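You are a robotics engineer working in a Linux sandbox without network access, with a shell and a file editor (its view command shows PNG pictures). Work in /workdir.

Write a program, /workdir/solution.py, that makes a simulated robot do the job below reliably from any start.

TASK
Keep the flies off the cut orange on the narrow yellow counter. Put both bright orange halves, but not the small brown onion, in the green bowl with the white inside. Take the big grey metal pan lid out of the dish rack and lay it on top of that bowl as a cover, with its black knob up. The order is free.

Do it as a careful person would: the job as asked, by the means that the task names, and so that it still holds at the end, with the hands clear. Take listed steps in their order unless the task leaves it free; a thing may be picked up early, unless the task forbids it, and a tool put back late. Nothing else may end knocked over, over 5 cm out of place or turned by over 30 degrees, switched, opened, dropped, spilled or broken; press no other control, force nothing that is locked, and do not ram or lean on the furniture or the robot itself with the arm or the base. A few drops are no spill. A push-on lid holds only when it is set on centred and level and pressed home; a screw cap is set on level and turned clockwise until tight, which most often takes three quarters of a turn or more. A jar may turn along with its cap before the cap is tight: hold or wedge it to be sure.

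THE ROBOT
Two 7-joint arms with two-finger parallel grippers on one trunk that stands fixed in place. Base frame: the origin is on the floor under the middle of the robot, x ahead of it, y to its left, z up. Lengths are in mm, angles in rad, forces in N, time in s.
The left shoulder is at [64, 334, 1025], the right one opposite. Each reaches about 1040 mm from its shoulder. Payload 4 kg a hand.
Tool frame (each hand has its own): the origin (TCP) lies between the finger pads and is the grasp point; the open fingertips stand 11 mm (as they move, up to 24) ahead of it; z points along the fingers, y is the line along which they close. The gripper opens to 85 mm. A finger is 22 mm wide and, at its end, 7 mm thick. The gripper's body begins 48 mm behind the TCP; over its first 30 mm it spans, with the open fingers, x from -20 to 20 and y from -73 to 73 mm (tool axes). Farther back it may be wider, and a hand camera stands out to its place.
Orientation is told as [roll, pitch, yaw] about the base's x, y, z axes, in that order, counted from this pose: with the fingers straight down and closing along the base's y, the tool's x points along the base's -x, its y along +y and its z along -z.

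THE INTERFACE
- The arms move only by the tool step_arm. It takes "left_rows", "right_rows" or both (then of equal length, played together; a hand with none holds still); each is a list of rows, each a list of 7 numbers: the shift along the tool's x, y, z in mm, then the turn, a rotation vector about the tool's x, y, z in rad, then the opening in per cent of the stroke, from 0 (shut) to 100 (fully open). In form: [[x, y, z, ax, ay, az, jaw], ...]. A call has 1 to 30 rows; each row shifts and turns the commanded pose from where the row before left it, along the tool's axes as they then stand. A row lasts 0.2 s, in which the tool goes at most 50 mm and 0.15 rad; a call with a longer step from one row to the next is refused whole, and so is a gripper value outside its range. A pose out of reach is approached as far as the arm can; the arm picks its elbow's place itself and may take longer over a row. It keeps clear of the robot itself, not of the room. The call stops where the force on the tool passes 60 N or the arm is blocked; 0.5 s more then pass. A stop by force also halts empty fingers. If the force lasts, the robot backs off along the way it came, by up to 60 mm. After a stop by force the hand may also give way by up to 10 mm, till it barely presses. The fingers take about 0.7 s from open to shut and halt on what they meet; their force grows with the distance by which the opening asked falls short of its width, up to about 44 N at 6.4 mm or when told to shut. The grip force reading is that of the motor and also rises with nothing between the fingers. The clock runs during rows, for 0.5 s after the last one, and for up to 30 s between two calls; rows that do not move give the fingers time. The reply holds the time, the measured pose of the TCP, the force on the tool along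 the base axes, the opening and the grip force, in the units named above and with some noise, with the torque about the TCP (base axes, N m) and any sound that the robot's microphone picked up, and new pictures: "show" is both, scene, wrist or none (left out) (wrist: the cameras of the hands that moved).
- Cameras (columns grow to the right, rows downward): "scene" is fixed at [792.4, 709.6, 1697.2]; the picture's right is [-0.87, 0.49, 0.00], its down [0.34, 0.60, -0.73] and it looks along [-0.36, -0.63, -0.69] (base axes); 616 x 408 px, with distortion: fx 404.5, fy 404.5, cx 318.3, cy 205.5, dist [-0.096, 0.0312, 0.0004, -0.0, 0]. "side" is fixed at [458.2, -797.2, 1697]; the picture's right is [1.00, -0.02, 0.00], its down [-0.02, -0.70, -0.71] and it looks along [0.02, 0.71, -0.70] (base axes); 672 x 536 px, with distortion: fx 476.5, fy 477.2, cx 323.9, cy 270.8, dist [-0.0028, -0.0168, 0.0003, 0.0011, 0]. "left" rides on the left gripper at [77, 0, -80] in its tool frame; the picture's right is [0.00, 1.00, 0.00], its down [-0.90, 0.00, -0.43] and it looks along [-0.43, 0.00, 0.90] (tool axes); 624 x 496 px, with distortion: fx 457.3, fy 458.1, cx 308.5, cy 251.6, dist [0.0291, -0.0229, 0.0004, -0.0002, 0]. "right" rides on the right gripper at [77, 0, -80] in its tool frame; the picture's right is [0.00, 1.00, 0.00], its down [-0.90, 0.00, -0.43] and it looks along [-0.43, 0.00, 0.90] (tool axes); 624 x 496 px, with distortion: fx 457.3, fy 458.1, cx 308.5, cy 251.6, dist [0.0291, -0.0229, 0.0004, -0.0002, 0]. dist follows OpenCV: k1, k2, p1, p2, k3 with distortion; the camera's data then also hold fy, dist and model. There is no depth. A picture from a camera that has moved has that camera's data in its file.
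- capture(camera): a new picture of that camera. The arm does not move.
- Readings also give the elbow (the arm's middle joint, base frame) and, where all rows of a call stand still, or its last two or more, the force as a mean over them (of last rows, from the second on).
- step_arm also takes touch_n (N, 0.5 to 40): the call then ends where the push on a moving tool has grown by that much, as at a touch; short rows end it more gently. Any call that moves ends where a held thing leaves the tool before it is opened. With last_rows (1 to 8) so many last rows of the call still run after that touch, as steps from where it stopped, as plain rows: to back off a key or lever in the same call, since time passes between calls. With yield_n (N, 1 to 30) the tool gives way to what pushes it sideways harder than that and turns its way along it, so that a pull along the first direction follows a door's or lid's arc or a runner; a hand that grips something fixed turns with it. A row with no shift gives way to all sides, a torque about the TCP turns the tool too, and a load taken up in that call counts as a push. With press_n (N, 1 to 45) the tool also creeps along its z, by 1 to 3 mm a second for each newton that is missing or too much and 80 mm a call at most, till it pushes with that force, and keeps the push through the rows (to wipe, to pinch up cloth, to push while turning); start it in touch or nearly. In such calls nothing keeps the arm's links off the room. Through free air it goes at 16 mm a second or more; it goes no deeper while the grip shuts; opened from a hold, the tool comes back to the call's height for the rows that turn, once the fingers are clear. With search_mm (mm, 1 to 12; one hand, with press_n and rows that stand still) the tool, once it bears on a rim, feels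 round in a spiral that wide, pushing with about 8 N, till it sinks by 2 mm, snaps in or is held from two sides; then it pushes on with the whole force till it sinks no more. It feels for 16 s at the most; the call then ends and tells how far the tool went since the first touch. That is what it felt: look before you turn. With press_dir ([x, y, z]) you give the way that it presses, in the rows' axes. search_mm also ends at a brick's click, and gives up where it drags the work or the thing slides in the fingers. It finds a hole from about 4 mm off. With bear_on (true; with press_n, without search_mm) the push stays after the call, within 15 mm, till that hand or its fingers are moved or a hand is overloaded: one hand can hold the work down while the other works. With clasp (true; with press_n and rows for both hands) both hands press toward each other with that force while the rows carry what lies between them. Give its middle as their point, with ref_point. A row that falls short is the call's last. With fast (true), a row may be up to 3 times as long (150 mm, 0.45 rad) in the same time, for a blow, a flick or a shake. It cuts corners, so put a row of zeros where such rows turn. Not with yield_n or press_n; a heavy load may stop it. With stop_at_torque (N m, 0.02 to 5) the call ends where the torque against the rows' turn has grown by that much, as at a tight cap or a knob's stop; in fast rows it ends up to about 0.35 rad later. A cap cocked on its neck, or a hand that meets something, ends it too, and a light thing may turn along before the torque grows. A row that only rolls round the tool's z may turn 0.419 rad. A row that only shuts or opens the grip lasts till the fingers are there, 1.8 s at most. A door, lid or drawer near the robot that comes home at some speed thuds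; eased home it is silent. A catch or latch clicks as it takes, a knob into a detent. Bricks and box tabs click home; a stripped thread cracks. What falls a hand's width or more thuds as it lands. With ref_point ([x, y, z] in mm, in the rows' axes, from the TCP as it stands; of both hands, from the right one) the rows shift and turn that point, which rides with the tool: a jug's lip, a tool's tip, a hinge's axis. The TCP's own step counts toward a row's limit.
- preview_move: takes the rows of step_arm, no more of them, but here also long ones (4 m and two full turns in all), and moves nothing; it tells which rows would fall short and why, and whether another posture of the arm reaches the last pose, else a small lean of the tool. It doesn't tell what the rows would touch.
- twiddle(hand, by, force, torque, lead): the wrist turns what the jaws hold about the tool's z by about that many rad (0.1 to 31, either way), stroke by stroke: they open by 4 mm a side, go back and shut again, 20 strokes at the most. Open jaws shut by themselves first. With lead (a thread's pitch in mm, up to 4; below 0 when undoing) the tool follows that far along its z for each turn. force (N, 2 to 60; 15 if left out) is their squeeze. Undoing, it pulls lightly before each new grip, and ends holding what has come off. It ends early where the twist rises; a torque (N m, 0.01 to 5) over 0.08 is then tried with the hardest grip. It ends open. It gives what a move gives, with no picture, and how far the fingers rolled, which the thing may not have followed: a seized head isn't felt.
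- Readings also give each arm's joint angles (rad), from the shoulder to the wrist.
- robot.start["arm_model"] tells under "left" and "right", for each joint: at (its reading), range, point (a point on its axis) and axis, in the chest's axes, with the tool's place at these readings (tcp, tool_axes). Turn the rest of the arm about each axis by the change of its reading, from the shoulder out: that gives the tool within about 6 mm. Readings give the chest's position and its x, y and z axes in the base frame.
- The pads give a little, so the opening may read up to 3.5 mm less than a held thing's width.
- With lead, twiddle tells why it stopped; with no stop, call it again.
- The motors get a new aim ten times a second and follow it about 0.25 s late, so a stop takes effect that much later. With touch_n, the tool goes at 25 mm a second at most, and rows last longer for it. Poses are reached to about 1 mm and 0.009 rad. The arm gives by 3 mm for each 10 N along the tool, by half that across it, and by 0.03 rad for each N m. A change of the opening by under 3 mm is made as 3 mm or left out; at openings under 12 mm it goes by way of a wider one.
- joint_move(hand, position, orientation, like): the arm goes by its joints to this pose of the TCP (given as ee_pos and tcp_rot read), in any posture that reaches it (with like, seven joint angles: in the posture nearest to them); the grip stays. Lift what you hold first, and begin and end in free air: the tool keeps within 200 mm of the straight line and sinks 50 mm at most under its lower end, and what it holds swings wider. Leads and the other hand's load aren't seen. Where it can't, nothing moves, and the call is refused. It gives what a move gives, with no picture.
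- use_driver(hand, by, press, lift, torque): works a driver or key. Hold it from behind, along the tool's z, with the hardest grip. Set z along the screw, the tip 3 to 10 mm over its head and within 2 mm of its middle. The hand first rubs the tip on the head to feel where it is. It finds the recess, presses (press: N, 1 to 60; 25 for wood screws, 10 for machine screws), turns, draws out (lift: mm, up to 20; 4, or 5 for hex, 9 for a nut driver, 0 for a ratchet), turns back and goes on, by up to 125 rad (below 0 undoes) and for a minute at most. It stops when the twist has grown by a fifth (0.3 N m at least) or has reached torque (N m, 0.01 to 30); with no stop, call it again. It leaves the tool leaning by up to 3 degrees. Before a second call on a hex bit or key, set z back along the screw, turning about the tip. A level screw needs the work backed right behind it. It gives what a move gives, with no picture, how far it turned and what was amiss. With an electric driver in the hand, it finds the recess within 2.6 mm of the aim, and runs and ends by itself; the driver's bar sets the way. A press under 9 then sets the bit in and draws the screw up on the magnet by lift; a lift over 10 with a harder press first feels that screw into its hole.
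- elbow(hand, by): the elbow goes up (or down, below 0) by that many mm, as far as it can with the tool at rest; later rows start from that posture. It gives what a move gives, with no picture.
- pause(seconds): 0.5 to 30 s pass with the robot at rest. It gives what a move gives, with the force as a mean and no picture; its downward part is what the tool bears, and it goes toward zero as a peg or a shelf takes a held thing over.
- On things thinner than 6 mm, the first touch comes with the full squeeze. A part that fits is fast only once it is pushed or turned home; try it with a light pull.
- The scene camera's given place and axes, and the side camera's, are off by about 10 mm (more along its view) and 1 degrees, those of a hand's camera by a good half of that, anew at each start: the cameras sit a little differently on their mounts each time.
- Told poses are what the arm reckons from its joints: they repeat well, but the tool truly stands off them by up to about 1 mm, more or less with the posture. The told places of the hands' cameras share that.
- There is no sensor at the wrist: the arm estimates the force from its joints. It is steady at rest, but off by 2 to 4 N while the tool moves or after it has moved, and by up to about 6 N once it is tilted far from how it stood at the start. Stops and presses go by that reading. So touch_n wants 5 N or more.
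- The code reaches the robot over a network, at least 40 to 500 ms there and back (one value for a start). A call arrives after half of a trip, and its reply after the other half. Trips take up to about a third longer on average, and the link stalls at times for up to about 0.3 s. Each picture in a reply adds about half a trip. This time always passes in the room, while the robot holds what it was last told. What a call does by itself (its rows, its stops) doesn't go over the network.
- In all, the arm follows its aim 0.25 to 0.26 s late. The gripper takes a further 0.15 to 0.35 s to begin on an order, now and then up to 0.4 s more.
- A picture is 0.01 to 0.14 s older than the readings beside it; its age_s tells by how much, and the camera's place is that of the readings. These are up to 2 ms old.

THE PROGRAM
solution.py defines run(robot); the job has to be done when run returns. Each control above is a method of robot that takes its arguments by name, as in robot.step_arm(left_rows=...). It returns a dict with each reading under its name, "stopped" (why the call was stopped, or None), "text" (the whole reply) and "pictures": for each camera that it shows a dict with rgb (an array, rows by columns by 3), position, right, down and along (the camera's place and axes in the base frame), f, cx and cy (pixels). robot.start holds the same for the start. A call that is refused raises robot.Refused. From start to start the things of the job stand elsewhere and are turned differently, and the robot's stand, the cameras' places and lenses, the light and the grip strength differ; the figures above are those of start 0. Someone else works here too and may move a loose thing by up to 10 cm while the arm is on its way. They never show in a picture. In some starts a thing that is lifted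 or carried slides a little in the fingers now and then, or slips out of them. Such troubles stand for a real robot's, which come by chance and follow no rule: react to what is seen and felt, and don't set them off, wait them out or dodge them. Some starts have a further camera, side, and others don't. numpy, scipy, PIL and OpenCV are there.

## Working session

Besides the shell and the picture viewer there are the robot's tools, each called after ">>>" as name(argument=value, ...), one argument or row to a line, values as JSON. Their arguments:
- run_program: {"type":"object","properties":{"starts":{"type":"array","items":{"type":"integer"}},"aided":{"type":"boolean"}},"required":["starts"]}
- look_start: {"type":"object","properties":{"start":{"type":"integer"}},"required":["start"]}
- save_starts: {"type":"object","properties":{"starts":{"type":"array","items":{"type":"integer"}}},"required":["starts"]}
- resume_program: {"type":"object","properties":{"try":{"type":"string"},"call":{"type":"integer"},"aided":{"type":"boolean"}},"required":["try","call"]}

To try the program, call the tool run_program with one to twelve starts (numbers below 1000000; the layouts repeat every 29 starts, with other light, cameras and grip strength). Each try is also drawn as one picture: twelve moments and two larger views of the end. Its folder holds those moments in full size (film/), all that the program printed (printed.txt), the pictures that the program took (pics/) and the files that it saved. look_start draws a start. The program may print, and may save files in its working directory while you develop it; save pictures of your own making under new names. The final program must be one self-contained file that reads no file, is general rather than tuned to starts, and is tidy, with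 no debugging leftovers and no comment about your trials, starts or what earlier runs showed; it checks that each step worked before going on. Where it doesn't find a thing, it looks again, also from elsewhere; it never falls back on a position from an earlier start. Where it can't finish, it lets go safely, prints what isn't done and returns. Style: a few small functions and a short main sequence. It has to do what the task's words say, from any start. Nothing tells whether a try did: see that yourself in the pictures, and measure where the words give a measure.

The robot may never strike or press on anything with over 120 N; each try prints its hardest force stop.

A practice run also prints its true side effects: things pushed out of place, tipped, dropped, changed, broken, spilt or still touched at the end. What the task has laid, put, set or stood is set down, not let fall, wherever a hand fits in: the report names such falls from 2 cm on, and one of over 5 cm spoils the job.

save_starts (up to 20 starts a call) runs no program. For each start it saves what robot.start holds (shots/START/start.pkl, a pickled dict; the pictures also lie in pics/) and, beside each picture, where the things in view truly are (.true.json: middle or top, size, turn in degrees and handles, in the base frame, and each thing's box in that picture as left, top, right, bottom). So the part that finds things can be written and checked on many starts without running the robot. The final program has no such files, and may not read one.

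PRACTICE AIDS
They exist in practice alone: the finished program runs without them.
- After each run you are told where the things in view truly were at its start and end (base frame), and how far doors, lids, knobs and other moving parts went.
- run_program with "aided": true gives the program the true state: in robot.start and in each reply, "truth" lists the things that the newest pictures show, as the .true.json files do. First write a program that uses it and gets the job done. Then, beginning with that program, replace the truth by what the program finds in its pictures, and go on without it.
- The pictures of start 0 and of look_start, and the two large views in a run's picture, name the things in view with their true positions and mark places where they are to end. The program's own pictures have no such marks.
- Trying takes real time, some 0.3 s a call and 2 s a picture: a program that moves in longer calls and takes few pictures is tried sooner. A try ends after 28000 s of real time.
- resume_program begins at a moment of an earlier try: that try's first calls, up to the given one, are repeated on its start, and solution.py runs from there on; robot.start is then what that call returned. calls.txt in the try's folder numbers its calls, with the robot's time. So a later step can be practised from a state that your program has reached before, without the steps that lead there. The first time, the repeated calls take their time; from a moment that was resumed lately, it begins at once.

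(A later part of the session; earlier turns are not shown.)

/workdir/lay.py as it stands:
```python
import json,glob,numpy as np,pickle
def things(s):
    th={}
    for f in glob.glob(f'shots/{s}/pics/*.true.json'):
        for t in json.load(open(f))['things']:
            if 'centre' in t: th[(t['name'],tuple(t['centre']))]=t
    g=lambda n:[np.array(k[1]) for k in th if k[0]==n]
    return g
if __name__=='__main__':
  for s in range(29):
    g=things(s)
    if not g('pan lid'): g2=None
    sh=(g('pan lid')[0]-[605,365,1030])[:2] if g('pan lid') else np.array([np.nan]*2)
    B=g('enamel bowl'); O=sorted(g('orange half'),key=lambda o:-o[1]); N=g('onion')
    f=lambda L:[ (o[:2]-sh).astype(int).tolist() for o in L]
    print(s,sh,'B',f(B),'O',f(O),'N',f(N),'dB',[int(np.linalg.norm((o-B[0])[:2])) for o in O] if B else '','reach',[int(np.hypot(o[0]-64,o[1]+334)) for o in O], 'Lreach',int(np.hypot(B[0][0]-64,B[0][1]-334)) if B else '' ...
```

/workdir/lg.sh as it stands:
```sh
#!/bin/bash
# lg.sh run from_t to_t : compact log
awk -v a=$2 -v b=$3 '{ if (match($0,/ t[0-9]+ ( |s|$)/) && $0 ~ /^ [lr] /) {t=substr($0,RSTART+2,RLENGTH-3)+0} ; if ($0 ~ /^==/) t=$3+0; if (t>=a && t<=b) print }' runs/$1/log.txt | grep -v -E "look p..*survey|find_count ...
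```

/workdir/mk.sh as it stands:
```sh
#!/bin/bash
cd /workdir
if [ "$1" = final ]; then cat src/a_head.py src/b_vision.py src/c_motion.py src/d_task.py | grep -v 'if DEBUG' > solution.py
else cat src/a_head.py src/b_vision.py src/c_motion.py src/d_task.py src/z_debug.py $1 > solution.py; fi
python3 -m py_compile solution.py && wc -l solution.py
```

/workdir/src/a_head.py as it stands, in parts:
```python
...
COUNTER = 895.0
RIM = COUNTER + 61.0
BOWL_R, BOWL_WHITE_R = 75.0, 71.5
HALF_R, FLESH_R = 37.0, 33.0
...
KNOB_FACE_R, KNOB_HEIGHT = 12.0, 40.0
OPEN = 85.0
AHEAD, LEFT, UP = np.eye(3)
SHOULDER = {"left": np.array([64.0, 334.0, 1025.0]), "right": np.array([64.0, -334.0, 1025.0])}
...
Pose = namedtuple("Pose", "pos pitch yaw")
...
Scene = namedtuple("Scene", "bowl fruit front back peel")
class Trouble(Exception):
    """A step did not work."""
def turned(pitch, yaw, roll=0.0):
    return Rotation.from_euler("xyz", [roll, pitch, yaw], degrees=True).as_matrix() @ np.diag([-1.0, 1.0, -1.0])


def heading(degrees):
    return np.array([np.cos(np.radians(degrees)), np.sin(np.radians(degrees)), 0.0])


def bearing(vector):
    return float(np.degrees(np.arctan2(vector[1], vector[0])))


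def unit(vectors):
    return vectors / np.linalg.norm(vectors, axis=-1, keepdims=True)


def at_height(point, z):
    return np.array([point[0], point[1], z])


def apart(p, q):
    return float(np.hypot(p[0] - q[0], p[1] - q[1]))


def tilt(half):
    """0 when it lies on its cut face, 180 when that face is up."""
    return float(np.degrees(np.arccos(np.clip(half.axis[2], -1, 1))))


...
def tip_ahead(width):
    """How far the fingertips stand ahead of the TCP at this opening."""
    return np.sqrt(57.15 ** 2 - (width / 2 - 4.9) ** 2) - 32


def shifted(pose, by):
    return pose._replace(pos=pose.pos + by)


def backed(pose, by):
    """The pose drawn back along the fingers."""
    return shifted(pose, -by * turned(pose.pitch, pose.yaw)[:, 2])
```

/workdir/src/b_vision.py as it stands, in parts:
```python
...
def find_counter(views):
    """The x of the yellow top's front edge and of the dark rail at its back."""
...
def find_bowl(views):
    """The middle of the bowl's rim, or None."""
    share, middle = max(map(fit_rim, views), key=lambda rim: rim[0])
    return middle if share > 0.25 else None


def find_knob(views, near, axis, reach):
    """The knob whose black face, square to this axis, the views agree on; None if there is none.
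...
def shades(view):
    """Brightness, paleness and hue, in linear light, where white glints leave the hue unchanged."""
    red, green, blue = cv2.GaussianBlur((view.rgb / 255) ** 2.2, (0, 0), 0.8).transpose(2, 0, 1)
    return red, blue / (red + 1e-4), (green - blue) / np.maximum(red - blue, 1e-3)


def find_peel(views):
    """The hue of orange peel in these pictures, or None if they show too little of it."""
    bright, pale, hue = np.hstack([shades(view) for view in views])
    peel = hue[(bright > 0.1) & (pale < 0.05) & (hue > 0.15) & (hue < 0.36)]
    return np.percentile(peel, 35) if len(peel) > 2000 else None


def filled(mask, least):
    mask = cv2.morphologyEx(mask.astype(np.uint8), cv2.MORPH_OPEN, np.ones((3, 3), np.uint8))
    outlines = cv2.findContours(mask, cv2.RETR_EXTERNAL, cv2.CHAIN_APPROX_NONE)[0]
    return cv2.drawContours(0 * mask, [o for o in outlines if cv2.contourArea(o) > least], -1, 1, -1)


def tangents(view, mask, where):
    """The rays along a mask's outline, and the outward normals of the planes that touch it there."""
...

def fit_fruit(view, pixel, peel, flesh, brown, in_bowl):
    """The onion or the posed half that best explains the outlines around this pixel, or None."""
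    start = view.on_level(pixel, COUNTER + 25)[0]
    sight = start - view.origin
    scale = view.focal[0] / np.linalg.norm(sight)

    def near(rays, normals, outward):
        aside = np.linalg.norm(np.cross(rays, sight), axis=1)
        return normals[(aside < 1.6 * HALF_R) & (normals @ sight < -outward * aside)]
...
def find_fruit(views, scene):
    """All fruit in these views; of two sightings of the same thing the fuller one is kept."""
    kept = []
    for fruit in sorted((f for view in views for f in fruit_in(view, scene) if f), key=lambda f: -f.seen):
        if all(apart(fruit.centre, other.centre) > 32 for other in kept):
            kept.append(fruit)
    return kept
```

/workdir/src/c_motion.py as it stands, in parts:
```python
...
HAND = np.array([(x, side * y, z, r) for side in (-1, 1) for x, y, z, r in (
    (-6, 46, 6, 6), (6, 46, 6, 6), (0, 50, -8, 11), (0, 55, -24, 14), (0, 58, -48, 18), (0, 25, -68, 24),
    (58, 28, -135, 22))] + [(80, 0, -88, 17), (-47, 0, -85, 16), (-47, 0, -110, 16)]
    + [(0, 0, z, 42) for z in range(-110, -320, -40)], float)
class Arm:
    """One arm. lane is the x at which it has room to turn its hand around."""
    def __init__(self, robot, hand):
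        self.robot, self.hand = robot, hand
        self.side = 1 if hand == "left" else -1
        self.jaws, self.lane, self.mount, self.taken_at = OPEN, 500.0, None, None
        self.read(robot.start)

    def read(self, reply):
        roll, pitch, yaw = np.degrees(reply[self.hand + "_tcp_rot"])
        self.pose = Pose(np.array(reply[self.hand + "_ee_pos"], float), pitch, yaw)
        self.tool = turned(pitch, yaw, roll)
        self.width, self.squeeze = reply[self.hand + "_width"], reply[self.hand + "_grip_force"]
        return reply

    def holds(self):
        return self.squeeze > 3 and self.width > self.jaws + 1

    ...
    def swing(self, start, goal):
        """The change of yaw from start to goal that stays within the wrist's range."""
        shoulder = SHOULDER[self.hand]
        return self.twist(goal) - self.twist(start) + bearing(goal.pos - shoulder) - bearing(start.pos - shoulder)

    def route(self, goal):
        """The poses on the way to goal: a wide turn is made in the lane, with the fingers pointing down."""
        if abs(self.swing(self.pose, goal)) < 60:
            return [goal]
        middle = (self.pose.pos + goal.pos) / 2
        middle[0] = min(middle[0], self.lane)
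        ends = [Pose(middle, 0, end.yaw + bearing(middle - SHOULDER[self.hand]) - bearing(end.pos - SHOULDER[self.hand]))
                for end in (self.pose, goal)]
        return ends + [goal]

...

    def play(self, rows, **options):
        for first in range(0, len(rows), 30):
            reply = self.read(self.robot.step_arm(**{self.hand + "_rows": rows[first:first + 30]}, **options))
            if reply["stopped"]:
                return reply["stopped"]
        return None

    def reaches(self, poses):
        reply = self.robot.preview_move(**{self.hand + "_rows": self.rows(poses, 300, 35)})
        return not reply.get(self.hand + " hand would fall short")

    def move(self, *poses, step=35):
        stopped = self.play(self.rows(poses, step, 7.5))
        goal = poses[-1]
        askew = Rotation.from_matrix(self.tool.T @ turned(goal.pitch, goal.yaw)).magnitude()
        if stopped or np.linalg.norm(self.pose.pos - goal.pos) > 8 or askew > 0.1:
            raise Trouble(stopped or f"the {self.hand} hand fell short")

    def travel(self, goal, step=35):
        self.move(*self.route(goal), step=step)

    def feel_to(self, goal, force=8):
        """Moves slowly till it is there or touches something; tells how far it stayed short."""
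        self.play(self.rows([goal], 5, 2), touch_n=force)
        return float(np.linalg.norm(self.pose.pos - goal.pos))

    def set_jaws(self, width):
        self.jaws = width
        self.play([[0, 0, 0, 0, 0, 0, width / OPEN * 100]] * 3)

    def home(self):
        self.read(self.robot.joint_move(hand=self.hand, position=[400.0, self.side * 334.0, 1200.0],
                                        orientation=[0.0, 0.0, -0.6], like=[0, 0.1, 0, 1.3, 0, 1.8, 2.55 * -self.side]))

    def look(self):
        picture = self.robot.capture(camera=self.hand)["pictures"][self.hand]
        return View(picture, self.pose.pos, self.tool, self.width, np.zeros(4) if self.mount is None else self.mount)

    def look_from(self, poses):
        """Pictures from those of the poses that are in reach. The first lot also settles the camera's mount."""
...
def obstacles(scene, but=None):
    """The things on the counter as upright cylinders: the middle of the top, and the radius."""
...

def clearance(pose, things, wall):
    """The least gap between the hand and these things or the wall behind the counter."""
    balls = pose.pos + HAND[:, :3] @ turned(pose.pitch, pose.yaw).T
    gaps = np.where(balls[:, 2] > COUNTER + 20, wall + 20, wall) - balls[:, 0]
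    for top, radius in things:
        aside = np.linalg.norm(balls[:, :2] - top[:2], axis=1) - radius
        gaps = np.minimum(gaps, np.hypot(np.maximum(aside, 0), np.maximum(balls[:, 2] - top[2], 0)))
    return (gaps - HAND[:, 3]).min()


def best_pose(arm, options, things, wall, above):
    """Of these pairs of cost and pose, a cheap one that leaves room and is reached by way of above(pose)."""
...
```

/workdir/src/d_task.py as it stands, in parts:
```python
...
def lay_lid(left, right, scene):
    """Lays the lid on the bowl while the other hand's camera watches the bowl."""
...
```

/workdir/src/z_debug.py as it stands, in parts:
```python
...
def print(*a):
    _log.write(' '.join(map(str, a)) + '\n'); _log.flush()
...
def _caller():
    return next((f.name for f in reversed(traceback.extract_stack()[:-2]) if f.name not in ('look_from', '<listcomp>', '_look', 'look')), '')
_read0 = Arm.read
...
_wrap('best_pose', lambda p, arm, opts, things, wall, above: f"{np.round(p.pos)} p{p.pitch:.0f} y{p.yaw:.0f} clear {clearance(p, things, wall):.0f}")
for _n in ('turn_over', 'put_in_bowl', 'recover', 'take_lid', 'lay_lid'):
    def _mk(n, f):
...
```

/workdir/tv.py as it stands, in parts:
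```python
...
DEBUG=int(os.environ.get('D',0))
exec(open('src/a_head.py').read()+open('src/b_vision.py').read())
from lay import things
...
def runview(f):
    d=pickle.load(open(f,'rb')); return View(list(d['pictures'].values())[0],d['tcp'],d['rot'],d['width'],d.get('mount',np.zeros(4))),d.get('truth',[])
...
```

View /workdir/v/m.png

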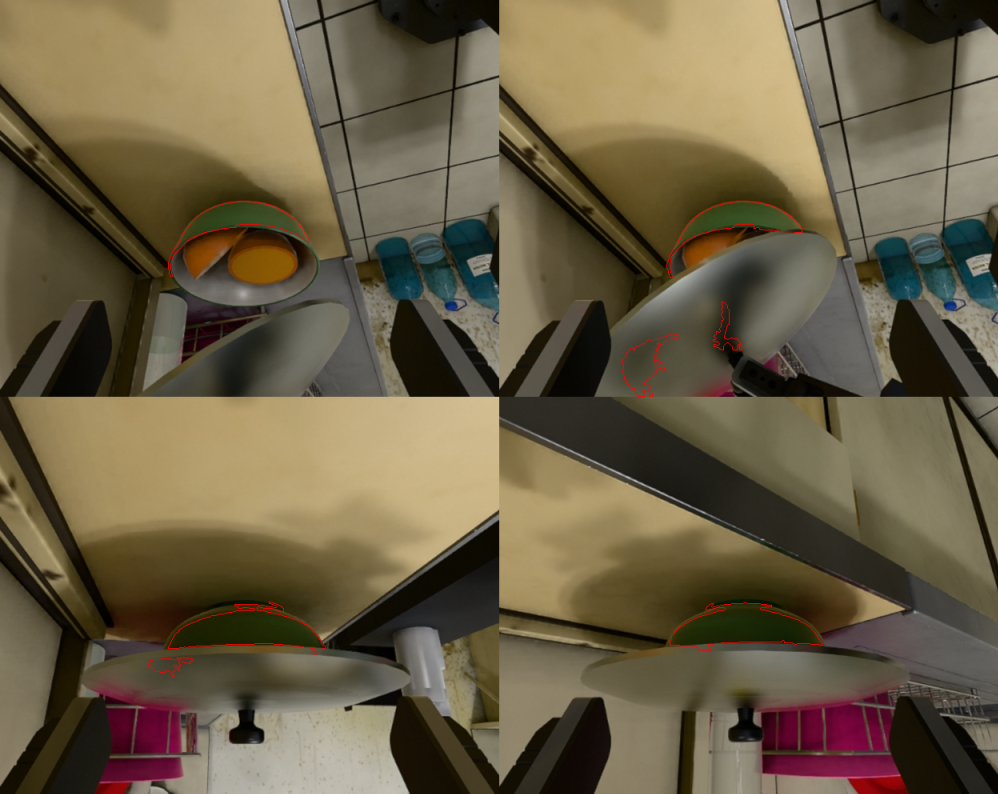

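```bash
cd /workdir && python3 - <<'E'
p='src/b_vision.py'; s=open(p).read()
s=s.replace('''def fit_fruit(view,''','''def find_wall(view, scene):
    """The middle of the bowl's rim, or None, told by its round green wall, which shows from low down."""
    bright, pale, hue = shades(view)
    normals = tangents(view, filled((hue > 3.4 * scene.peel) & (pale < 0.55) & (bright > 0.002), 600), view.free)[1]
    normals = normals[(normals[:, 2] < -0.2) & (normals[:, 2] > -0.8)]
    middles = scene.bowl + np.mgrid[-130:131:2, -130:131:2, 0:1].reshape(3, -1).T
    gaps = (middles + 3 * UP - view.origin) @ normals.T + BOWL_R
    votes = np.exp(-(gaps / 3) ** 2).sum(1)
    print('      wall', np.round(middles[votes.argmax()]), votes.max().round(), len(normals)) if DEBUG else 0
    return middles[votes.argmax()] if votes.max() > 50 else None


def fit_fruit(view,''')
open(p,'w').write(s)
E
cat > t10.py <<'E'
from tv import *
import tv; tv.DEBUG=1
for d in sys.argv[1:]:
  peel=find_peel([runview(f'{d}/p0{k}_survey.pkl')[0] for k in (1,2,3)])
  for f in sorted(glob.glob(d+'/p*lay_lid.pkl')):
    v,T=runview(f); B=[t['centre'] for t in T if t['name']=='enamel bowl']
    if B: print(f,B[0],end=''); find_wall(v,Scene(at_height(B[0],RIM),[],0,0,peel))
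E
python3 t10.py runs/016_start0 runs/016_start28 runs/015_start*; for s in 0 6 26 28; do echo S$s; ./lg.sh 015_start$s 0 900 | grep -A30 "== lay_lid" | grep -E "^ l|pan" | sed -E 's/oran \[[^]]*\] t[0-9]+ \| //g' | head -8; done
```

```text
runs/016_start0/p43_lay_lid.pkl [564.0, -142.0, 925.0]      wall [ 566. -144.  956.] 181.0 196
runs/016_start0/p44_lay_lid.pkl [564.0, -142.0, 925.0]      wall [ 566. -144.  956.] 174.0 291
runs/016_start0/p46_lay_lid.pkl [564.0, -142.0, 925.0]      wall [520. -72. 956.] 73.0 134
runs/016_start0/p48_lay_lid.pkl [564.0, -142.0, 925.0]      wall [ 564. -138.  956.] 61.0 80
runs/016_start0/p49_lay_lid.pkl [564.0, -142.0, 925.0]      wall [ 570. -140.  956.] 57.0 70
runs/016_start28/p38_lay_lid.pkl [657.0, -68.0, 925.0]      wall [655. -72. 956.] 175.0 301
runs/015_start0/p09_lay_lid.pkl [564.0, -142.0, 925.0]      wall [ 566. -144.  956.] 160.0 175
runs/015_start0/p10_lay_lid.pkl [564.0, -142.0, 925.0]      wall [ 566. -144.  956.] 157.0 240
runs/015_start0/p12_lay_lid.pkl [563.0, -141.0, 925.0]      wall [519. -53. 956.] 56.0 76
runs/015_start0/p13_lay_lid.pkl [563.0, -141.0, 925.0]      wall [ 567. -139.  956.] 55.0 98
runs/015_start26/p09_lay_lid.pkl [583.0, -356.0, 925.0]      wall [ 579. -358.  956.] 173.0 189
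runs/015_start26/p10_lay_lid.pkl [583.0, -356.0, 925.0]      wall [ 579. -358.  956.] 164.0 204
runs/015_start26/p12_lay_lid.pkl [584.0, -357.0, 925.0]      wall [ 516. -247.  956.] 15.0 39
runs/015_start26/p13_lay_lid.pkl [584.0, -357.0, 925.0]      wall [ 584. -351.  956.] 67.0 85
runs/015_start28/p09_lay_lid.pkl [587.0, -325.0, 925.0]      wall [ 585. -329.  956.] 150.0 322
runs/015_start28/p10_lay_lid.pkl [587.0, -325.0, 925.0]      wall [ 585. -329.  956.] 152.0 343
runs/015_start28/p12_lay_lid.pkl [587.0, -325.0, 925.0]      wall [ 579. -207.  956.] 49.0 198
runs/015_start28/p13_lay_lid.pkl [587.0, -325.0, 925.0]      wall [ 585. -323.  956.] 57.0 70
runs/015_start6/p09_lay_lid.pkl [563.0, 26.0, 925.0]      wall [563.  32. 956.] 160.0 172
runs/015_start6/p10_lay_lid.pkl [563.0, 26.0, 925.0]      wall [563.  32. 956.] 162.0 214
runs/015_start6/p12_lay_lid.pkl [563.0, 26.0, 925.0]      wall [ 433. -104.  956.] 0.0 0
runs/015_start6/p13_lay_lid.pkl [563.0, 26.0, 925.0]      wall [565.  40. 956.] 52.0 64
S0
 l 41  [539,220,1160] p45 y136 w27.6/0 g43.8 F[-2,0,-2] t75 
     T enam [564,-142,925] t0 | pan  [540,217,1139] t17
 l 15  [555,-136,1127] p45 y137 w27.6/0 g44.3 F[0,1,-3] t79 
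     T enam [564,-142,925] t0 | pan  [556,-138,1107] t17
 l  5  [554,-136,1067] p45 y136 w27.6/0 g43.7 F[-3,0,-5] t81 
     T enam [564,-142,925] t0 | pan  [554,-138,1047] t17
     T enam [564,-142,925] t0 | pan  [555,-137,1047] t17
 l  4  [555,-135,1032] p45 y136 w27.6/0 g43.6 F[-2,1,-2] t83 
S6
     T enam [563,26,925] t0 | pan  [574,518,1175] t103
 l 39  [534,368,1160] p45 y149 w27.5/0 g40.5 F[0,-1,-6] t66 
     T enam [563,26,925] t0 | pan  [536,367,1140] t18
 l 14  [556,31,1126] p45 y149 w27.5/0 g40.7 F[0,0,-5] t70 
     T enam [563,26,925] t0 | pan  [558,30,1105] t15
     T enam [563,26,925] t0 | pan  [558,29,1105] t15
 l  4  [555,32,1067] p45 y149 w27.5/0 g40.8 F[-1,-1,-4] t72 
     T enam [563,26,925] t0 | pan  [558,30,1046] t15
S26
     T enam [583,-356,925] t0 | pan  [574,369,1176] t107
 l 42  [535,218,1160] p44 y127 w27.7/0 g34.8 F[1,1,-4] t79 
     T enam [583,-356,925] t0 | pan  [536,217,1141] t22
 l 23  [573,-344,1130] p45 y127 w27.7/0 g34.6 F[2,0,-3] t84 
     T enam [583,-356,925] t0 | pan  [574,-346,1111] t22
 l  5  [574,-343,1067] p45 y127 w27.7/0 g35.1 F[0,-1,-4] t86 
     T enam [583,-356,925] t0 | pan  [575,-345,1048] t22
 l  4  [573,-345,1033] p45 y127 w27.7/0 g34.6 F[1,-2,-1] t88 
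S28
     T enam [587,-325,925] t0 | pan  [621,469,1179] t105
 l 42  [584,319,1159] p45 y129 w27.6/0 g27.6 F[-2,3,-1] t77 
     T enam [587,-325,925] t0 | pan  [583,320,1141] t20
 l 26  [578,-314,1128] p45 y128 w27.6/0 g27.9 F[0,3,-2] t83 
     T enam [587,-325,925] t0 | pan  [579,-313,1109] t19
     T enam [587,-325,925] t0 | pan  [579,-313,1108] t19
 l  5  [579,-313,1067] p45 y129 w27.6/0 g27.6 F[-2,2,-1] t85 
     T enam [587,-325,925] t0 | pan  [579,-313,1048] t20
```

```bash
cd /workdir && python3 - <<'E'
p='src/b_vision.py'; s=open(p).read()
s=s.replace("return red, blue / (red + 1e-4), (green","return red, blue / (np.maximum(red, green) + 1e-4), (green")
s=s.replace("(pale < 0.55) & (bright > 0.002)","(pale < 0.36) & (bright > 0.002)").replace("votes.max() > 50 else None","votes.max() > 35 else None")
open(p,'w').write(s)
E
python3 t10.py runs/016_start0 runs/016_start28 runs/015_start* | sed 's/runs.//; s/_lay_lid.pkl//; s/  */ /g'
cat > t11.py <<'E'
from tv import *
import tv,time; tv.DEBUG=1
for d in sys.argv[1:]:
    R=[runview(f) for f in sorted(glob.glob(d+'/p*lay_lid_left.pkl'))]
    if not R: continue
    L=[t for t in R[0][1] if t['name']=='pan lid'][0]; print(d,len(R),L['handles'],L['tilt'])
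    t0=time.time(); find_knob([r[0] for r in R],np.array(L['handles'][0])+[10,-8,0],UP,(40,40,28)); print(round(time.time()-t0,1))
E
python3 t11.py runs/016_start0 runs/015_start*
```

```text
016_start0/p43 [564.0, -142.0, 925.0] wall [ 566. -144. 956.] 172.0 184
016_start0/p44 [564.0, -142.0, 925.0] wall [ 566. -144. 956.] 166.0 174
016_start0/p46 [564.0, -142.0, 925.0] wall [ 434. -272. 956.] 0.0 0
016_start0/p48 [564.0, -142.0, 925.0] wall [ 564. -138. 956.] 59.0 71
016_start0/p49 [564.0, -142.0, 925.0] wall [ 570. -140. 956.] 57.0 69
016_start28/p38 [657.0, -68.0, 925.0] wall [655. -72. 956.] 173.0 190
015_start0/p09 [564.0, -142.0, 925.0] wall [ 566. -144. 956.] 155.0 166
015_start0/p10 [564.0, -142.0, 925.0] wall [ 566. -144. 956.] 155.0 212
015_start0/p12 [563.0, -141.0, 925.0] wall [ 433. -271. 956.] 0.0 0
015_start0/p13 [563.0, -141.0, 925.0] wall [ 567. -139. 956.] 54.0 62
015_start26/p09 [583.0, -356.0, 925.0] wall [ 579. -358. 956.] 169.0 183
015_start26/p10 [583.0, -356.0, 925.0] wall [ 579. -358. 956.] 162.0 180
015_start26/p12 [584.0, -357.0, 925.0] wall [ 454. -487. 956.] 0.0 0
015_start26/p13 [584.0, -357.0, 925.0] wall [ 584. -351. 956.] 65.0 82
015_start28/p09 [587.0, -325.0, 925.0] wall [ 585. -329. 956.] 150.0 248
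015_start28/p10 [587.0, -325.0, 925.0] wall [ 585. -329. 956.] 145.0 205
015_start28/p12 [587.0, -325.0, 925.0] wall [ 457. -455. 956.] 0.0 0
015_start28/p13 [587.0, -325.0, 925.0] wall [ 585. -323. 956.] 53.0 71
015_start6/p09 [563.0, 26.0, 925.0] wall [563. 32. 956.] 140.0 153
015_start6/p10 [563.0, 26.0, 925.0] wall [563. 32. 956.] 141.0 205
015_start6/p12 [563.0, 26.0, 925.0] wall [ 433. -104. 956.] 0.0 0
015_start6/p13 [563.0, 26.0, 925.0] wall [565. 40. 956.] 51.0 62
runs/016_start0 2 [[562.0, -143.0, 996.0]] 0
      knob [ 565.  -142.   996.5] 0.64
0.2
runs/015_start0 1 [[543.0, -134.0, 996.0]] 0
      knob [ 541.  -129.  1026.5] 0.9
0.1
runs/015_start26 1 [[573.0, -335.0, 996.0]] 0
      knob [ 566.  -331.  1026.5] 0.89
0.1
runs/015_start28 1 [[579.0, -314.0, 996.0]] 0
      knob [ 574.  -309.  1026.5] 0.92
0.1
runs/015_start6 1 [[560.0, 27.0, 996.0]] 0
      knob [ 549.    30.  1025.5] 0.87
0.1
```

```bash
cd /workdir && cp -r src src_bak1 && python3 - <<'E'
p='src/a_head.py'; s=open(p).read()
s=s.replace('''def backed(pose, by):''','''def raised(pose, z):
    return pose._replace(pos=at_height(pose.pos, z))


def backed(pose, by):''')
open(p,'w').write(s)

p='src/c_motion.py'; s=open(p).read()
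s=s.replace('''        self.jaws, self.lane, self.mount, self.taken_at = OPEN, 500.0, None, None
''','''        self.jaws, self.lane = OPEN, 500.0
        self.mount = self.peel = self.taken_at = None
''')
a=s.index('    def route(self, goal):'); b=s.index('    def play(')
s=s[:a]+'''    def route(self, goal, start=None):
        """The poses on the way to goal: a wide turn is made in the lane, with the fingers pointing down."""
        start = start or self.pose
        if abs(self.swing(start, goal)) < 60:
            return [goal]
        middle = (start.pos + goal.pos) / 2
        middle[0] = min(middle[0], self.lane)
        ends = [Pose(middle, 0, end.yaw + bearing(middle - SHOULDER[self.hand]) - bearing(end.pos - SHOULDER[self.hand]))
                for end in (start, goal)]
        return ends + [goal]

    def steps(self, poses, step, turn):
        """The way through these poses, cut into steps of at most this length and turn."""
        for start, goal in zip(poses, poses[1:]):
            shift, angles = goal.pos - start.pos, np.array([goal.pitch - start.pitch, self.swing(start, goal)])
            count = int(max(np.linalg.norm(shift) / step, np.linalg.norm(angles) / turn)) + 1
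            for share in np.arange(1, count + 1) / count:
                yield Pose(start.pos + shift * share, *([start.pitch, start.yaw] + angles * share))

    def rows(self, poses, step, turn):
        rows, pos, tool = [], self.pose.pos, self.tool
        for pose in self.steps([self.pose, *poses], step, turn):
            new = turned(pose.pitch, pose.yaw)
            turning = Rotation.from_matrix(tool.T @ new).as_rotvec()
            rows.append([*(tool.T @ (pose.pos - pos)).tolist(), *turning.tolist(), self.jaws / OPEN * 100])
            pos, tool = pose.pos, new
        return rows

'''+s[b:]
s=s.replace('''def clearance(pose, things, wall):
    """The least gap between the hand and these things or the wall behind the counter."""
    balls = pose.pos + HAND[:, :3] @ turned(pose.pitch, pose.yaw).T
''','''def clearance(pose, things, wall, shape=HAND):
    """The least gap between the hand and these things or the wall behind the counter."""
    balls = pose.pos + shape[:, :3] @ turned(pose.pitch, pose.yaw).T
''').replace("return (gaps - HAND[:, 3]).min()","return (gaps - shape[:, 3]).min()")
open(p,'w').write(s)
E
cat > src/d_task.py <<'E'


# ---------------------------------------------------------------- the orange

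SURVEY = [Pose(np.array([505.0, -130.0, 1170.0]), 0, 0), Pose(np.array([510.0, -370.0, 1170.0]), 0, -28),
          Pose(np.array([490.0, -600.0, 1160.0]), -4, -55)]
WIDER_SURVEY = [Pose(np.array([450.0, 0.0, 1150.0]), 0, 15), Pose(np.array([520.0, -250.0, 1130.0]), 0, -15),
                Pose(np.array([520.0, -490.0, 1130.0]), 0, -45), Pose(np.array([490.0, -720.0, 1130.0]), -15, -70)]
HOLD = 67.0
TIPS_IN = 14.0
MOST_PITCH = 65.0


def halves(scene, in_bowl):
    found = [f for f in scene.fruit if f.kind == "half" and (apart(f.centre, scene.bowl) < BOWL_R) == in_bowl]
    return sorted(found, key=lambda half: apart(half.centre, scene.bowl))


def survey(arm):
    """Looks along the counter, and again from elsewhere if the bowl or a half is missing."""
    views, scene = [], None
    for poses in (SURVEY, WIDER_SURVEY):
        views += arm.look_from(poses[::-1] if arm.pose.pos[1] < poses[1].pos[1] else poses)
        bowl, arm.peel = find_bowl(views), arm.peel or find_peel(views)
        if bowl is not None and arm.peel:
            scene = Scene(bowl, [], *find_counter(views), arm.peel)
            scene = scene._replace(fruit=find_fruit(views, scene))
            arm.lane = (scene.front + scene.back) / 2
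            if sum(fruit.kind == "half" and fruit.seen > 0.9 for fruit in scene.fruit) == 2:
                break
    if scene is None:
        raise Trouble("the bowl or the orange was not found")
    return scene


def grip_at(half, pitch, yaw):
    """The pose that takes a half across the width of its cut face."""
    tool = turned(pitch, yaw)
    if tilt(half) < 60:
        return Pose(half.centre - 2 * heading(yaw) - tool @ [11 if pitch else 0, 0, tip_ahead(HOLD)], pitch, yaw)
    return Pose(half.centre + tool[:, 2] * (TIPS_IN - tip_ahead(HOLD)), pitch, yaw)


def look_again(arm, half, scene):
    """How far a close look puts the half from where it was seen. A slanting look tells only the sideways part."""
    again = min(find_fruit([arm.look()], scene), key=lambda fruit: apart(fruit.centre, half.centre), default=None)
    if again is None or apart(again.centre, half.centre) > 24:
        raise Trouble("the half is no longer where it was seen")
    moved = at_height(again.centre - half.centre, 0)
    if again.kind != "half" or abs(tilt(again) - tilt(half)) > 20:
        return 0 * moved
    return moved if arm.pose.pitch > -15 else arm.tool[:, 1] * (moved @ arm.tool[:, 1])


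def take(arm, half, grips, scene):
    """Closes the fingers on a half, in the best of these grips. Returns its centre in the tool's axes."""
    def above(pose):
        return shifted(backed(pose, 60), 50 * UP)

    things = obstacles(scene, but=half)[apart(half.centre, scene.bowl) < BOWL_R:]
    grip = best_pose(arm, [(cost, grip_at(half, pitch, yaw)) for cost, pitch, yaw in grips], things, scene.back, above)
    arm.move(*arm.route(above(grip)), backed(grip, 60))
    moved = look_again(arm, half, scene)
    if arm.feel_to(shifted(grip, moved)) > 10:
        raise Trouble("the fingers met something on the way to the half")
    for width in (64, 61, 58):
        arm.set_jaws(width)
        if arm.squeeze > 12 or arm.squeeze < 2:
            break
    if not arm.holds():
        raise Trouble("the fingers closed on nothing")
    arm.taken_at = arm.pose
    return arm.tool.T @ (half.centre + moved - arm.pose.pos)


def carry(arm, held, goal, things):
    """Brings the held half to goal, or over it, as low as leaves room for it and the hand all the way."""
    shape = np.vstack([HAND, [*held, HALF_R]])
    for z in max(arm.pose.pos[2] + 20, goal.pos[2]) + np.arange(0, 101, 10):
        start = raised(arm.pose, z)
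        way = [start, *arm.route(raised(goal, z), start)]
        if all(clearance(pose, things, np.inf, shape) > 12 for pose in arm.steps(way, 15, 10)):
            break
    arm.move(*way, step=20)
    if not arm.holds():
        raise Trouble("the half slipped out")


def release(arm, width):
    """Opens the fingers and draws them clear."""
    arm.taken_at = None
    arm.set_jaws(width)
    arm.move(shifted(backed(arm.pose, 35), 10 * UP), step=8)
    arm.jaws = OPEN
    arm.move(shifted(backed(arm.pose, 25), 35 * UP - 25 * AHEAD), step=25)


def turning_grips(half, scene):
    """Triples of cost, pitch and yaw from which the hand can swing a half toward cut side up."""
    in_bowl = apart(half.centre, scene.bowl) < BOWL_R
    if 25 < tilt(half) < 155:
        return [(abs(off) - pitch / 5, pitch, bearing(half.axis) + off)
                for pitch in ((0,) if in_bowl else (0, -30)) for off in (0, -10, 10, -20, 20)]
    if in_bowl:
        return [(abs((half.centre - scene.bowl) @ heading(yaw + 90)) * 2, 0, yaw) for yaw in range(0, 360, 10)]
    return [(pitch / 2, pitch, yaw) for pitch in ((-42, -35) if tilt(half) < 90 else (-25,)) for yaw in range(0, 360, 10)]


def turn_over(arm, half, scene):
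    """Swings a half toward cut side up and lets go of it on a free spot, where it rolls onto its dome."""
    held = take(arm, half, turning_grips(half, scene), scene)
    pitch = min(MOST_PITCH, arm.pose.pitch + 180 - tilt(half))
    things, options = obstacles(scene, but=half), []
    for y in half.centre[1] + np.arange(-400, 401, 25):
        rest = np.array([arm.lane + 5, y, COUNTER + HALF_R + 2])
        crossed = sum((top[1] - y) * (top[1] - half.centre[1]) < 0 for top, _ in things)
        far = max(apart(rest, SHOULDER[arm.hand]) - 590, 0) + max(y - max(scene.bowl[1], -150), 0) * 5
        for yaw in range(0, 360, 15):
            face = rest - heading(yaw) * (30 if tilt(half) < 90 else 0)
            room = min(apart(spot, top) - radius - HALF_R for top, radius in things for spot in (rest, face))
            options.append((apart(rest, half.centre) / 30 + max(35 - room, 0) * 2 + far / 5 + 5 * crossed,
                            Pose(face - turned(pitch, yaw) @ held, pitch, yaw)))
    goal = best_pose(arm, options, things, scene.back, lambda pose: shifted(pose, 30 * UP))
    carry(arm, held, shifted(goal, 18 * UP), things)
    arm.feel_to(goal)
    release(arm, OPEN)


def places_in_bowl(scene):
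    """Triples of cost, yaw and the cut face's place as from the rim's middle, for the next half."""
    for first in halves(scene, in_bowl=True):
        way = bearing(scene.bowl - first.centre)
        return [(cost, way + turn, 31 * heading(way) + (COUNTER + 57 - RIM) * UP)
                for cost, turn in ((0, 0), (2, 180), (8, -15), (8, 15))]
    reach = scene.bowl - SHOULDER["right"]
    return [(max(np.linalg.norm(reach) + 31 * abs(unit(reach) @ heading(yaw)) - 640, 0), yaw,
             25 * heading(yaw) + (COUNTER + 46 - RIM) * UP) for yaw in range(0, 360, 10)]


def put_in_bowl(arm, half, scene):
    """Sets a half in cut side up: the first to one side, the second opposite, over the first one's edge."""
    def above(pose):
        return raised(pose, RIM + 55)

    def best_place(bowl, held):
        options = [(cost, Pose(bowl + place - turned(0, yaw) @ held, 0, yaw)) for cost, yaw, place in places_in_bowl(scene)]
        return best_pose(arm, options, [], scene.back, above)

    bowl = scene.bowl
    planned = best_place(bowl, np.zeros(3)).yaw
    held = take(arm, half, [(abs(turn) / 10, 0, planned + turn) for turn in range(-180, 180, 10)], scene)
    for _ in range(4):
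        goal = best_place(bowl, held)
        carry(arm, held, above(goal), []) if bowl is scene.bowl else arm.travel(above(goal), step=25)
        seen = find_bowl([arm.look()])
        if seen is None:
            seen = find_bowl(arm.look_from([shifted(arm.pose, 90 * UP - 60 * AHEAD)]))
        if seen is None:
            break
        if apart(seen, bowl) < 10 and apart(arm.pose.pos, goal.pos) < 10:
            goal = shifted(goal, (seen - bowl) / 2)
            arm.move(shifted(goal, 30 * UP), step=15)
            arm.feel_to(goal)
            return release(arm, 77)
        bowl = seen
    raise Trouble("the bowl is no longer where it was seen")


def recover(arm):
    """Sets down what the hand still holds, where it was taken, and draws the hand back."""
    try:
        if arm.taken_at and arm.holds():
            arm.move(raised(arm.pose, max(arm.pose.pos[2], RIM + 55)), step=20)
            arm.travel(raised(arm.taken_at, RIM + 55), step=20)
            arm.feel_to(arm.taken_at)
    except Trouble as trouble:
        print("Could not take the half back:", trouble)
        arm.feel_to(raised(arm.pose, COUNTER + 30))
    arm.taken_at = None
    arm.set_jaws(OPEN)
    clear = raised(backed(arm.pose, 30), max(arm.pose.pos[2], RIM + 70))
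    arm.play(arm.rows([clear, shifted(clear, 30 * UP - 50 * AHEAD)], 20, 5))


def fill_bowl(arm, too_high=False):
    """Works till both halves lie in the bowl, and returns the scene then. If they lay too high, one is laid anew."""
    for _ in range(24):
        try:
            scene = survey(arm)
            inside, outside = halves(scene, in_bowl=True), halves(scene, in_bowl=False)
            if len(inside) < 2:
                too_high = False
            elif not too_high:
                return scene
            if too_high or (inside and tilt(inside[0]) < 120):
                turn_over(arm, max(inside, key=lambda half: half.centre[2]), scene)
            elif not outside:
                raise Trouble("a half was not found")
            elif tilt(outside[0]) > 155 and apart(outside[0].centre, SHOULDER[arm.hand]) < 660:
                put_in_bowl(arm, outside[0], scene)
            else:
                turn_over(arm, outside[0], scene)
        except Trouble as trouble:
            print("Trying again:", trouble)
            recover(arm)
    raise Trouble("the halves are not both in the bowl")


# ---------------------------------------------------------------- the lid

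RACK_AXIS = np.array([-np.cos(np.radians(15)), 0.0, -np.sin(np.radians(15))])
RACK_VIEWS = [Pose(np.array([450.0, y, 1100.0]), -40, -8) for y in (385.0, 440.0, 495.0)]
KNOB_IN_HAND = np.array([0.0, 0.0, 15.5])


def knob_pose(knob, pitch, yaw):
    return Pose(knob - turned(pitch, yaw) @ KNOB_IN_HAND, pitch, yaw)


def level_pose(knob):
    """The left hand's pose on the knob of a lid that lies level."""
    return knob_pose(knob, 60, bearing(knob - SHOULDER["left"]) + 205)


def grip_knob(arm, grip):
    arm.jaws = 50
    arm.move(*arm.route(backed(grip, 70)), backed(grip, 35), step=20)
    if arm.feel_to(grip) > 6:
        raise Trouble("the fingers met something on the way to the knob")
    arm.set_jaws(0)
    if not 24 < arm.width < 31:
        raise Trouble("the fingers missed the knob")


def take_lid(arm):
    """Takes the lid by its knob and lifts it clear of the rack."""
    arm.home()
    knob = find_knob(arm.look_from(RACK_VIEWS), np.array([610.0, 430.0, 1030.0]), RACK_AXIS, (200, 70, 80))
    if knob is not None:
        knob = find_knob(arm.look_from([Pose(knob + [-70, y, 30], -40, -5) for y in (45, -30)]), knob, RACK_AXIS, (20, 20, 24))
    if knob is None:
        raise Trouble("the lid's knob was not found")
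    grip = knob_pose(knob, -40, 0)
    grip_knob(arm, grip)
    arm.lane = knob[0] - 70
    arm.move(shifted(grip, [-5, 0, 20]), step=5)
    arm.move(shifted(grip, [-40, 0, 150]), step=20)
    arm.travel(level_pose(np.array([arm.lane + 15, knob[1] - 150, 1150])), step=25)


def find_level_knob(arm, near):
    """The knob of a lid that lies about level near this place, or None."""
    pose = shifted(backed(level_pose(near), 60), 45 * UP)
    views = arm.look_from([shifted(pose, side * turned(pose.pitch, pose.yaw)[:, 1]) for side in (-35, 35)])
    return find_knob(views, near, UP, (40, 40, 28)) if len(views) == 2 else None


def lay_lid(left, right, scene):
    """Lowers the lid onto the bowl, which the right hand's camera watches from low down. Tells how high it rests."""
    def over(height):
        return level_pose(scene.bowl + UP * (KNOB_HEIGHT + height))

    def check():
        seen = find_wall(right.look(), scene)
        if seen is None or apart(seen, scene.bowl) > 20:
            raise Trouble("the bowl is no longer where it was seen")
        if not left.holds():
            raise Trouble("the lid slipped out")

    left.travel(over(110), step=25)
    check()
    left.move(over(50), step=15)
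    check()
    left.move(over(25), step=10)
    left.feel_to(over(-10), 10)
    check()
    return left.pose.pos[2] - over(0).pos[2]


def watch(arm, scene):
    """Takes the right hand to where its camera sees under the lid."""
    options = [(abs(way - 60) / 4, Pose(scene.bowl - 205 * heading(way) + 40 * UP, -42, way)) for way in range(30, 101, 10)]
    pose = next((pose for _, pose in sorted(options, key=lambda option: option[0])
                 if arm.reaches(arm.route(shifted(pose, 60 * UP)) + [pose])), None)
    if pose is None:
        raise Trouble("no place to watch the bowl from is in reach")
    arm.move(*arm.route(shifted(pose, 60 * UP)), pose)


def run(robot):
    left, right = Arm(robot, "left"), Arm(robot, "right")
    left.home()
    right.home()
    scene = fill_bowl(right)
    watch(right, scene)
    take_lid(left)
    height = lay_lid(left, right, scene)
    print('rest height', height)
    release(left, 52)
    print('knob', find_level_knob(left, scene.bowl + KNOB_HEIGHT * UP), 'wall', find_wall(right.look(), scene))
E
sed -i "s/for _n in ('turn_over', 'put_in_bowl', 'recover', 'take_lid', 'lay_lid'):/for _n in ('turn_over', 'put_in_bowl', 'recover', 'take_lid', 'lay_lid', 'watch'):/; s/if f.name not in ('look_from', '<listcomp>', '_look', 'look'))/if f.name not in ('look_from', '<listcomp>', '_look', 'look', 'look_again', 'check'))/" src/z_debug.py && ./mk.sh
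```

```text
902 solution.py
```

```bash
cd /workdir && python3 - <<'E'
p='src/d_task.py'; s=open(p).read()
s=s.replace("carry(arm, held, above(goal), []) if bowl is scene.bowl else arm.travel(above(goal), step=25)","carry(arm, held, above(goal), [])")
s=s.replace("if apart(seen, bowl) < 10 and apart(arm.pose.pos, goal.pos) < 10:","if apart(seen, bowl) < 10:")
s=s.replace("arm.move(shifted(goal, 30 * UP), step=15)","arm.move(above(goal), shifted(goal, 30 * UP), step=15)")
s=s.replace("for z in max(arm.pose.pos[2] + 20, goal.pos[2])","for z in max(arm.taken_at.pos[2] + 20, goal.pos[2])")
open(p,'w').write(s)
E
./mk.sh
```

```text
902 solution.py
```

>>> run_program(
  starts=[6,7,15,22,28,26],
  aided=true,
)

```text
start 6: the program ran to its end; ended at 276 s after 180 calls; force stops 0; side effects: rack lid is still touched; picture: runs/017_start6/film.png
truly, at the start (base frame, mm): orange half middle [529.0, -231.0, 914.0], turned 48.0 degrees; enamel bowl middle [563.0, 26.0, 925.0], turned -164.0 degrees; orange half middle [589.0, -416.0, 914.0], turned -162.0 degrees; pan lid middle [605.0, 515.0, 1030.0], turned 180.0 degrees; left hutch door middle [726.0, -253.0, 1199.0], slid to 0.0 (shut 0.0, open 500.0)
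truly, at the end (base frame, mm): orange half middle [567.0, -11.0, 939.0], turned -48.0 degrees; enamel bowl middle [554.0, 25.0, 934.0], turned -163.0 degrees; orange half middle [538.0, 46.0, 929.0], turned 172.0 degrees; pan lid middle [573.0, 28.0, 1030.0], turned 176.0 degrees; dish soap bottle middle [735.0, 138.0, 1026.0], turned 0.0 degrees; counter drawer middle [644.0, -198.0, 751.0], slid to 45.0 (shut 0.0, open 312.0); salad bowl middle [704.0, 295.0, 1002.0], turned 0.0 degrees; mixing bowl middle [704.0, 295.0, 962.0], turned 0.0 degrees; left hutch door middle [726.0, -253.0, 1199.0], slid to 0.0 (shut 0.0, open 500.0); onion middle [563.0, -527.0, 921.0], turned 0.0 degrees
truly, parts that move: left hutch door slides from 0 (shut) to 500 (open) mm: 0 at the start, 0 to 0 on the way, 0 at the end; counter drawer slides from 0 (shut) to 312 (open) mm: 45 at the start, 45 to 45 on the way, 45 at the end; right hutch door slides from 0 (shut) to 500 (open) mm: 0 at the start, 0 to 0 on the way, 0 at the end

start 7: the program ran to its end; ended at 300 s after 159 calls; force stops 0; side effects: rack lid is still touched; picture: runs/017_start7/film.png
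truly, at the start (base frame, mm): orange half middle [668.0, -460.0, 914.0], turned 136.0 degrees; enamel bowl middle [579.0, -173.0, 925.0], turned 2.0 degrees; orange half middle [589.0, -806.0, 914.0], turned 73.0 degrees; pan lid middle [655.0, 415.0, 1030.0], turned 180.0 degrees; left hutch door middle [776.0, -353.0, 1199.0], slid to 0.0 (shut 0.0, open 500.0)
truly, at the end (base frame, mm): orange half middle [608.0, -194.0, 927.0], turned -107.0 degrees; enamel bowl middle [578.0, -172.0, 925.0], turned 2.0 degrees; orange half middle [555.0, -157.0, 925.0], turned -139.0 degrees; pan lid middle [682.0, 429.0, 1037.0], turned 112.0 degrees; dish rack middle [815.0, 320.0, 953.0], turned 0.0 degrees; platter middle [850.0, 543.0, 1053.0], turned 0.0 degrees; plastic plate middle [862.0, 525.0, 1024.0], turned 0.0 degrees; salad bowl middle [755.0, 195.0, 1002.0], turned 0.0 degrees; mixing bowl middle [755.0, 195.0, 962.0], turned 0.0 degrees; counter drawer middle [694.0, -298.0, 751.0], slid to 45.0 (shut 0.0, open 312.0); left hutch door middle [776.0, -353.0, 1199.0], slid to 0.0 (shut 0.0, open 500.0); onion middle [613.0, -711.0, 921.0], turned 0.0 degrees; dish soap bottle middle [785.0, 38.0, 1026.0], turned 0.0 degrees
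truly, parts that move: left hutch door slides from 0 (shut) to 500 (open) mm: 0 at the start, 0 to 0 on the way, 0 at the end; right hutch door slides from 0 (shut) to 500 (open) mm: 0 at the start, 0 to 0 on the way, 0 at the end; counter drawer slides from 0 (shut) to 312 (open) mm: 45 at the start, 45 to 45 on the way, 45 at the end

start 15: the program ran to its end; ended at 313 s after 202 calls; force stops 0; side effects: none; picture: runs/017_start15/film.png
truly, at the start (base frame, mm): orange half middle [592.0, -362.0, 914.0], turned 44.0 degrees; enamel bowl middle [630.0, -105.0, 925.0], turned 85.0 degrees; orange half middle [691.0, -450.0, 914.0], turned 178.0 degrees; pan lid middle [655.0, 415.0, 1030.0], turned 180.0 degrees; left hutch door middle [776.0, -353.0, 1199.0], slid to 0.0 (shut 0.0, open 500.0); onion middle [613.0, -510.0, 921.0], turned 0.0 degrees
truly, at the end (base frame, mm): orange half middle [653.0, -126.0, 923.0], turned -52.0 degrees; enamel bowl middle [629.0, -103.0, 925.0], turned 85.0 degrees; orange half middle [606.0, -81.0, 935.0], turned -50.0 degrees; pan lid middle [632.0, -103.0, 978.0], turned 167.0 degrees; onion middle [613.0, -510.0, 921.0], turned 0.0 degrees; dish soap bottle middle [785.0, 38.0, 1026.0], turned 0.0 degrees; counter drawer middle [694.0, -298.0, 751.0], slid to 45.0 (shut 0.0, open 312.0); left hutch door middle [776.0, -353.0, 1199.0], slid to 0.0 (shut 0.0, open 500.0); salad bowl middle [754.0, 195.0, 1002.0], turned 0.0 degrees; mixing bowl middle [754.0, 195.0, 962.0], turned 0.0 degrees
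truly, parts that move: left hutch door slides from 0 (shut) to 500 (open) mm: 0 at the start, 0 to 0 on the way, 0 at the end; right hutch door slides from 0 (shut) to 500 (open) mm: 0 at the start, 0 to 0 on the way, 0 at the end; counter drawer slides from 0 (shut) to 312 (open) mm: 45 at the start, 45 to 45 on the way, 45 at the end

start 22: the program ran to its end; ended at 279 s after 182 calls; force stops 0; side effects: pink bowl tipped; pink cover tipped; pink bowl was pushed out of place; pink cover was pushed out of place; rack lid is still touched; picture: runs/017_start22/film.png
truly, at the start (base frame, mm): orange half middle [527.0, -690.0, 914.0], turned -164.0 degrees; enamel bowl middle [536.0, -139.0, 925.0], turned -77.0 degrees; orange half middle [631.0, -696.0, 914.0], turned 108.0 degrees; pan lid middle [605.0, 365.0, 1030.0], turned 180.0 degrees; dish soap bottle middle [735.0, -12.0, 1026.0], turned 0.0 degrees; salad bowl middle [705.0, 145.0, 1002.0], turned 0.0 degrees; mixing bowl middle [705.0, 145.0, 962.0], turned 0.0 degrees
truly, at the end (base frame, mm): orange half middle [510.0, -170.0, 939.0], turned 10.0 degrees; enamel bowl middle [527.0, -135.0, 933.0], turned -78.0 degrees; orange half middle [512.0, -114.0, 925.0], turned -126.0 degrees; pan lid middle [544.0, -140.0, 1033.0], turned 161.0 degrees; dish soap bottle middle [735.0, -12.0, 1026.0], turned 0.0 degrees; counter drawer middle [644.0, -347.0, 751.0], slid to 45.0 (shut 0.0, open 312.0); left hutch door middle [726.0, -403.0, 1199.0], slid to 0.0 (shut 0.0, open 500.0); salad bowl middle [731.0, 181.0, 1026.0], turned -7.0 degrees; mixing bowl middle [758.0, 180.0, 996.0], turned -7.0 degrees
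truly, parts that move: left hutch door slides from 0 (shut) to 500 (open) mm: 0 at the start, 0 to 0 on the way, 0 at the end; counter drawer slides from 0 (shut) to 312 (open) mm: 45 at the start, 45 to 45 on the way, 45 at the end; right hutch door slides from 0 (shut) to 500 (open) mm: 0 at the start, 0 to 0 on the way, 0 at the end

start 28: the program ran to its end; ended at 292 s after 149 calls; force stops 0; side effects: rack lid is still touched; picture: runs/017_start28/film.png
truly, at the start (base frame, mm): orange half middle [550.0, -474.0, 914.0], turned 14.0 degrees; enamel bowl middle [587.0, -325.0, 925.0], turned 92.0 degrees; orange half middle [693.0, -550.0, 914.0], turned 78.0 degrees; pan lid middle [655.0, 465.0, 1030.0], turned 180.0 degrees; dish soap bottle middle [785.0, 88.0, 1026.0], turned 0.0 degrees; left hutch door middle [776.0, -303.0, 1199.0], slid to 0.0 (shut 0.0, open 500.0); salad bowl middle [755.0, 245.0, 1002.0], turned 0.0 degrees
truly, at the end (base frame, mm): orange half middle [554.0, -352.0, 939.0], turned 162.0 degrees; enamel bowl middle [579.0, -321.0, 934.0], turned 93.0 degrees; orange half middle [573.0, -299.0, 926.0], turned -18.0 degrees; pan lid middle [593.0, -328.0, 1032.0], turned 152.0 degrees; left hutch door middle [776.0, -303.0, 1199.0], slid to 0.0 (shut 0.0, open 500.0); onion middle [613.0, -729.0, 921.0], turned 0.0 degrees; counter drawer middle [694.0, -248.0, 751.0], slid to 45.0 (shut 0.0, open 312.0)
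truly, parts that move: left hutch door slides from 0 (shut) to 500 (open) mm: 0 at the start, 0 to 0 on the way, 0 at the end; right hutch door slides from 0 (shut) to 500 (open) mm: 0 at the start, 0 to 0 on the way, 0 at the end; counter drawer slides from 0 (shut) to 312 (open) mm: 45 at the start, 45 to 45 on the way, 45 at the end

start 26: the program ran to its end; ended at 254 s after 149 calls; force stops 0; side effects: rack lid is still touched; picture: runs/017_start26/film.png
truly, at the start (base frame, mm): orange half middle [551.0, -536.0, 914.0], turned 92.0 degrees; enamel bowl middle [583.0, -356.0, 925.0], turned 45.0 degrees; orange half middle [534.0, -731.0, 914.0], turned -99.0 degrees; pan lid middle [605.0, 365.0, 1030.0], turned 180.0 degrees; dish soap bottle middle [735.0, -12.0, 1026.0], turned 0.0 degrees; left hutch door middle [726.0, -403.0, 1199.0], slid to 0.0 (shut 0.0, open 500.0); salad bowl middle [705.0, 145.0, 1002.0], turned 0.0 degrees; mixing bowl middle [705.0, 145.0, 962.0], turned 0.0 degrees
truly, at the end (base frame, mm): orange half middle [604.0, -383.0, 923.0], turned -9.0 degrees; enamel bowl middle [586.0, -356.0, 925.0], turned 47.0 degrees; orange half middle [567.0, -329.0, 934.0], turned 94.0 degrees; pan lid middle [580.0, -352.0, 979.0], turned 152.0 degrees; left hutch door middle [726.0, -403.0, 1199.0], slid to 0.0 (shut 0.0, open 500.0); counter drawer middle [644.0, -347.0, 751.0], slid to 45.0 (shut 0.0, open 312.0); onion middle [563.0, -827.0, 921.0], turned 0.0 degrees; dish soap bottle middle [735.0, -12.0, 1026.0], turned 0.0 degrees
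truly, parts that move: left hutch door slides from 0 (shut) to 500 (open) mm: 0 at the start, 0 to 0 on the way, 0 at the end; counter drawer slides from 0 (shut) to 312 (open) mm: 45 at the start, 45 to 45 on the way, 45 at the end; right hutch door slides from 0 (shut) to 500 (open) mm: 0 at the start, 0 to 0 on the way, 0 at the end
```

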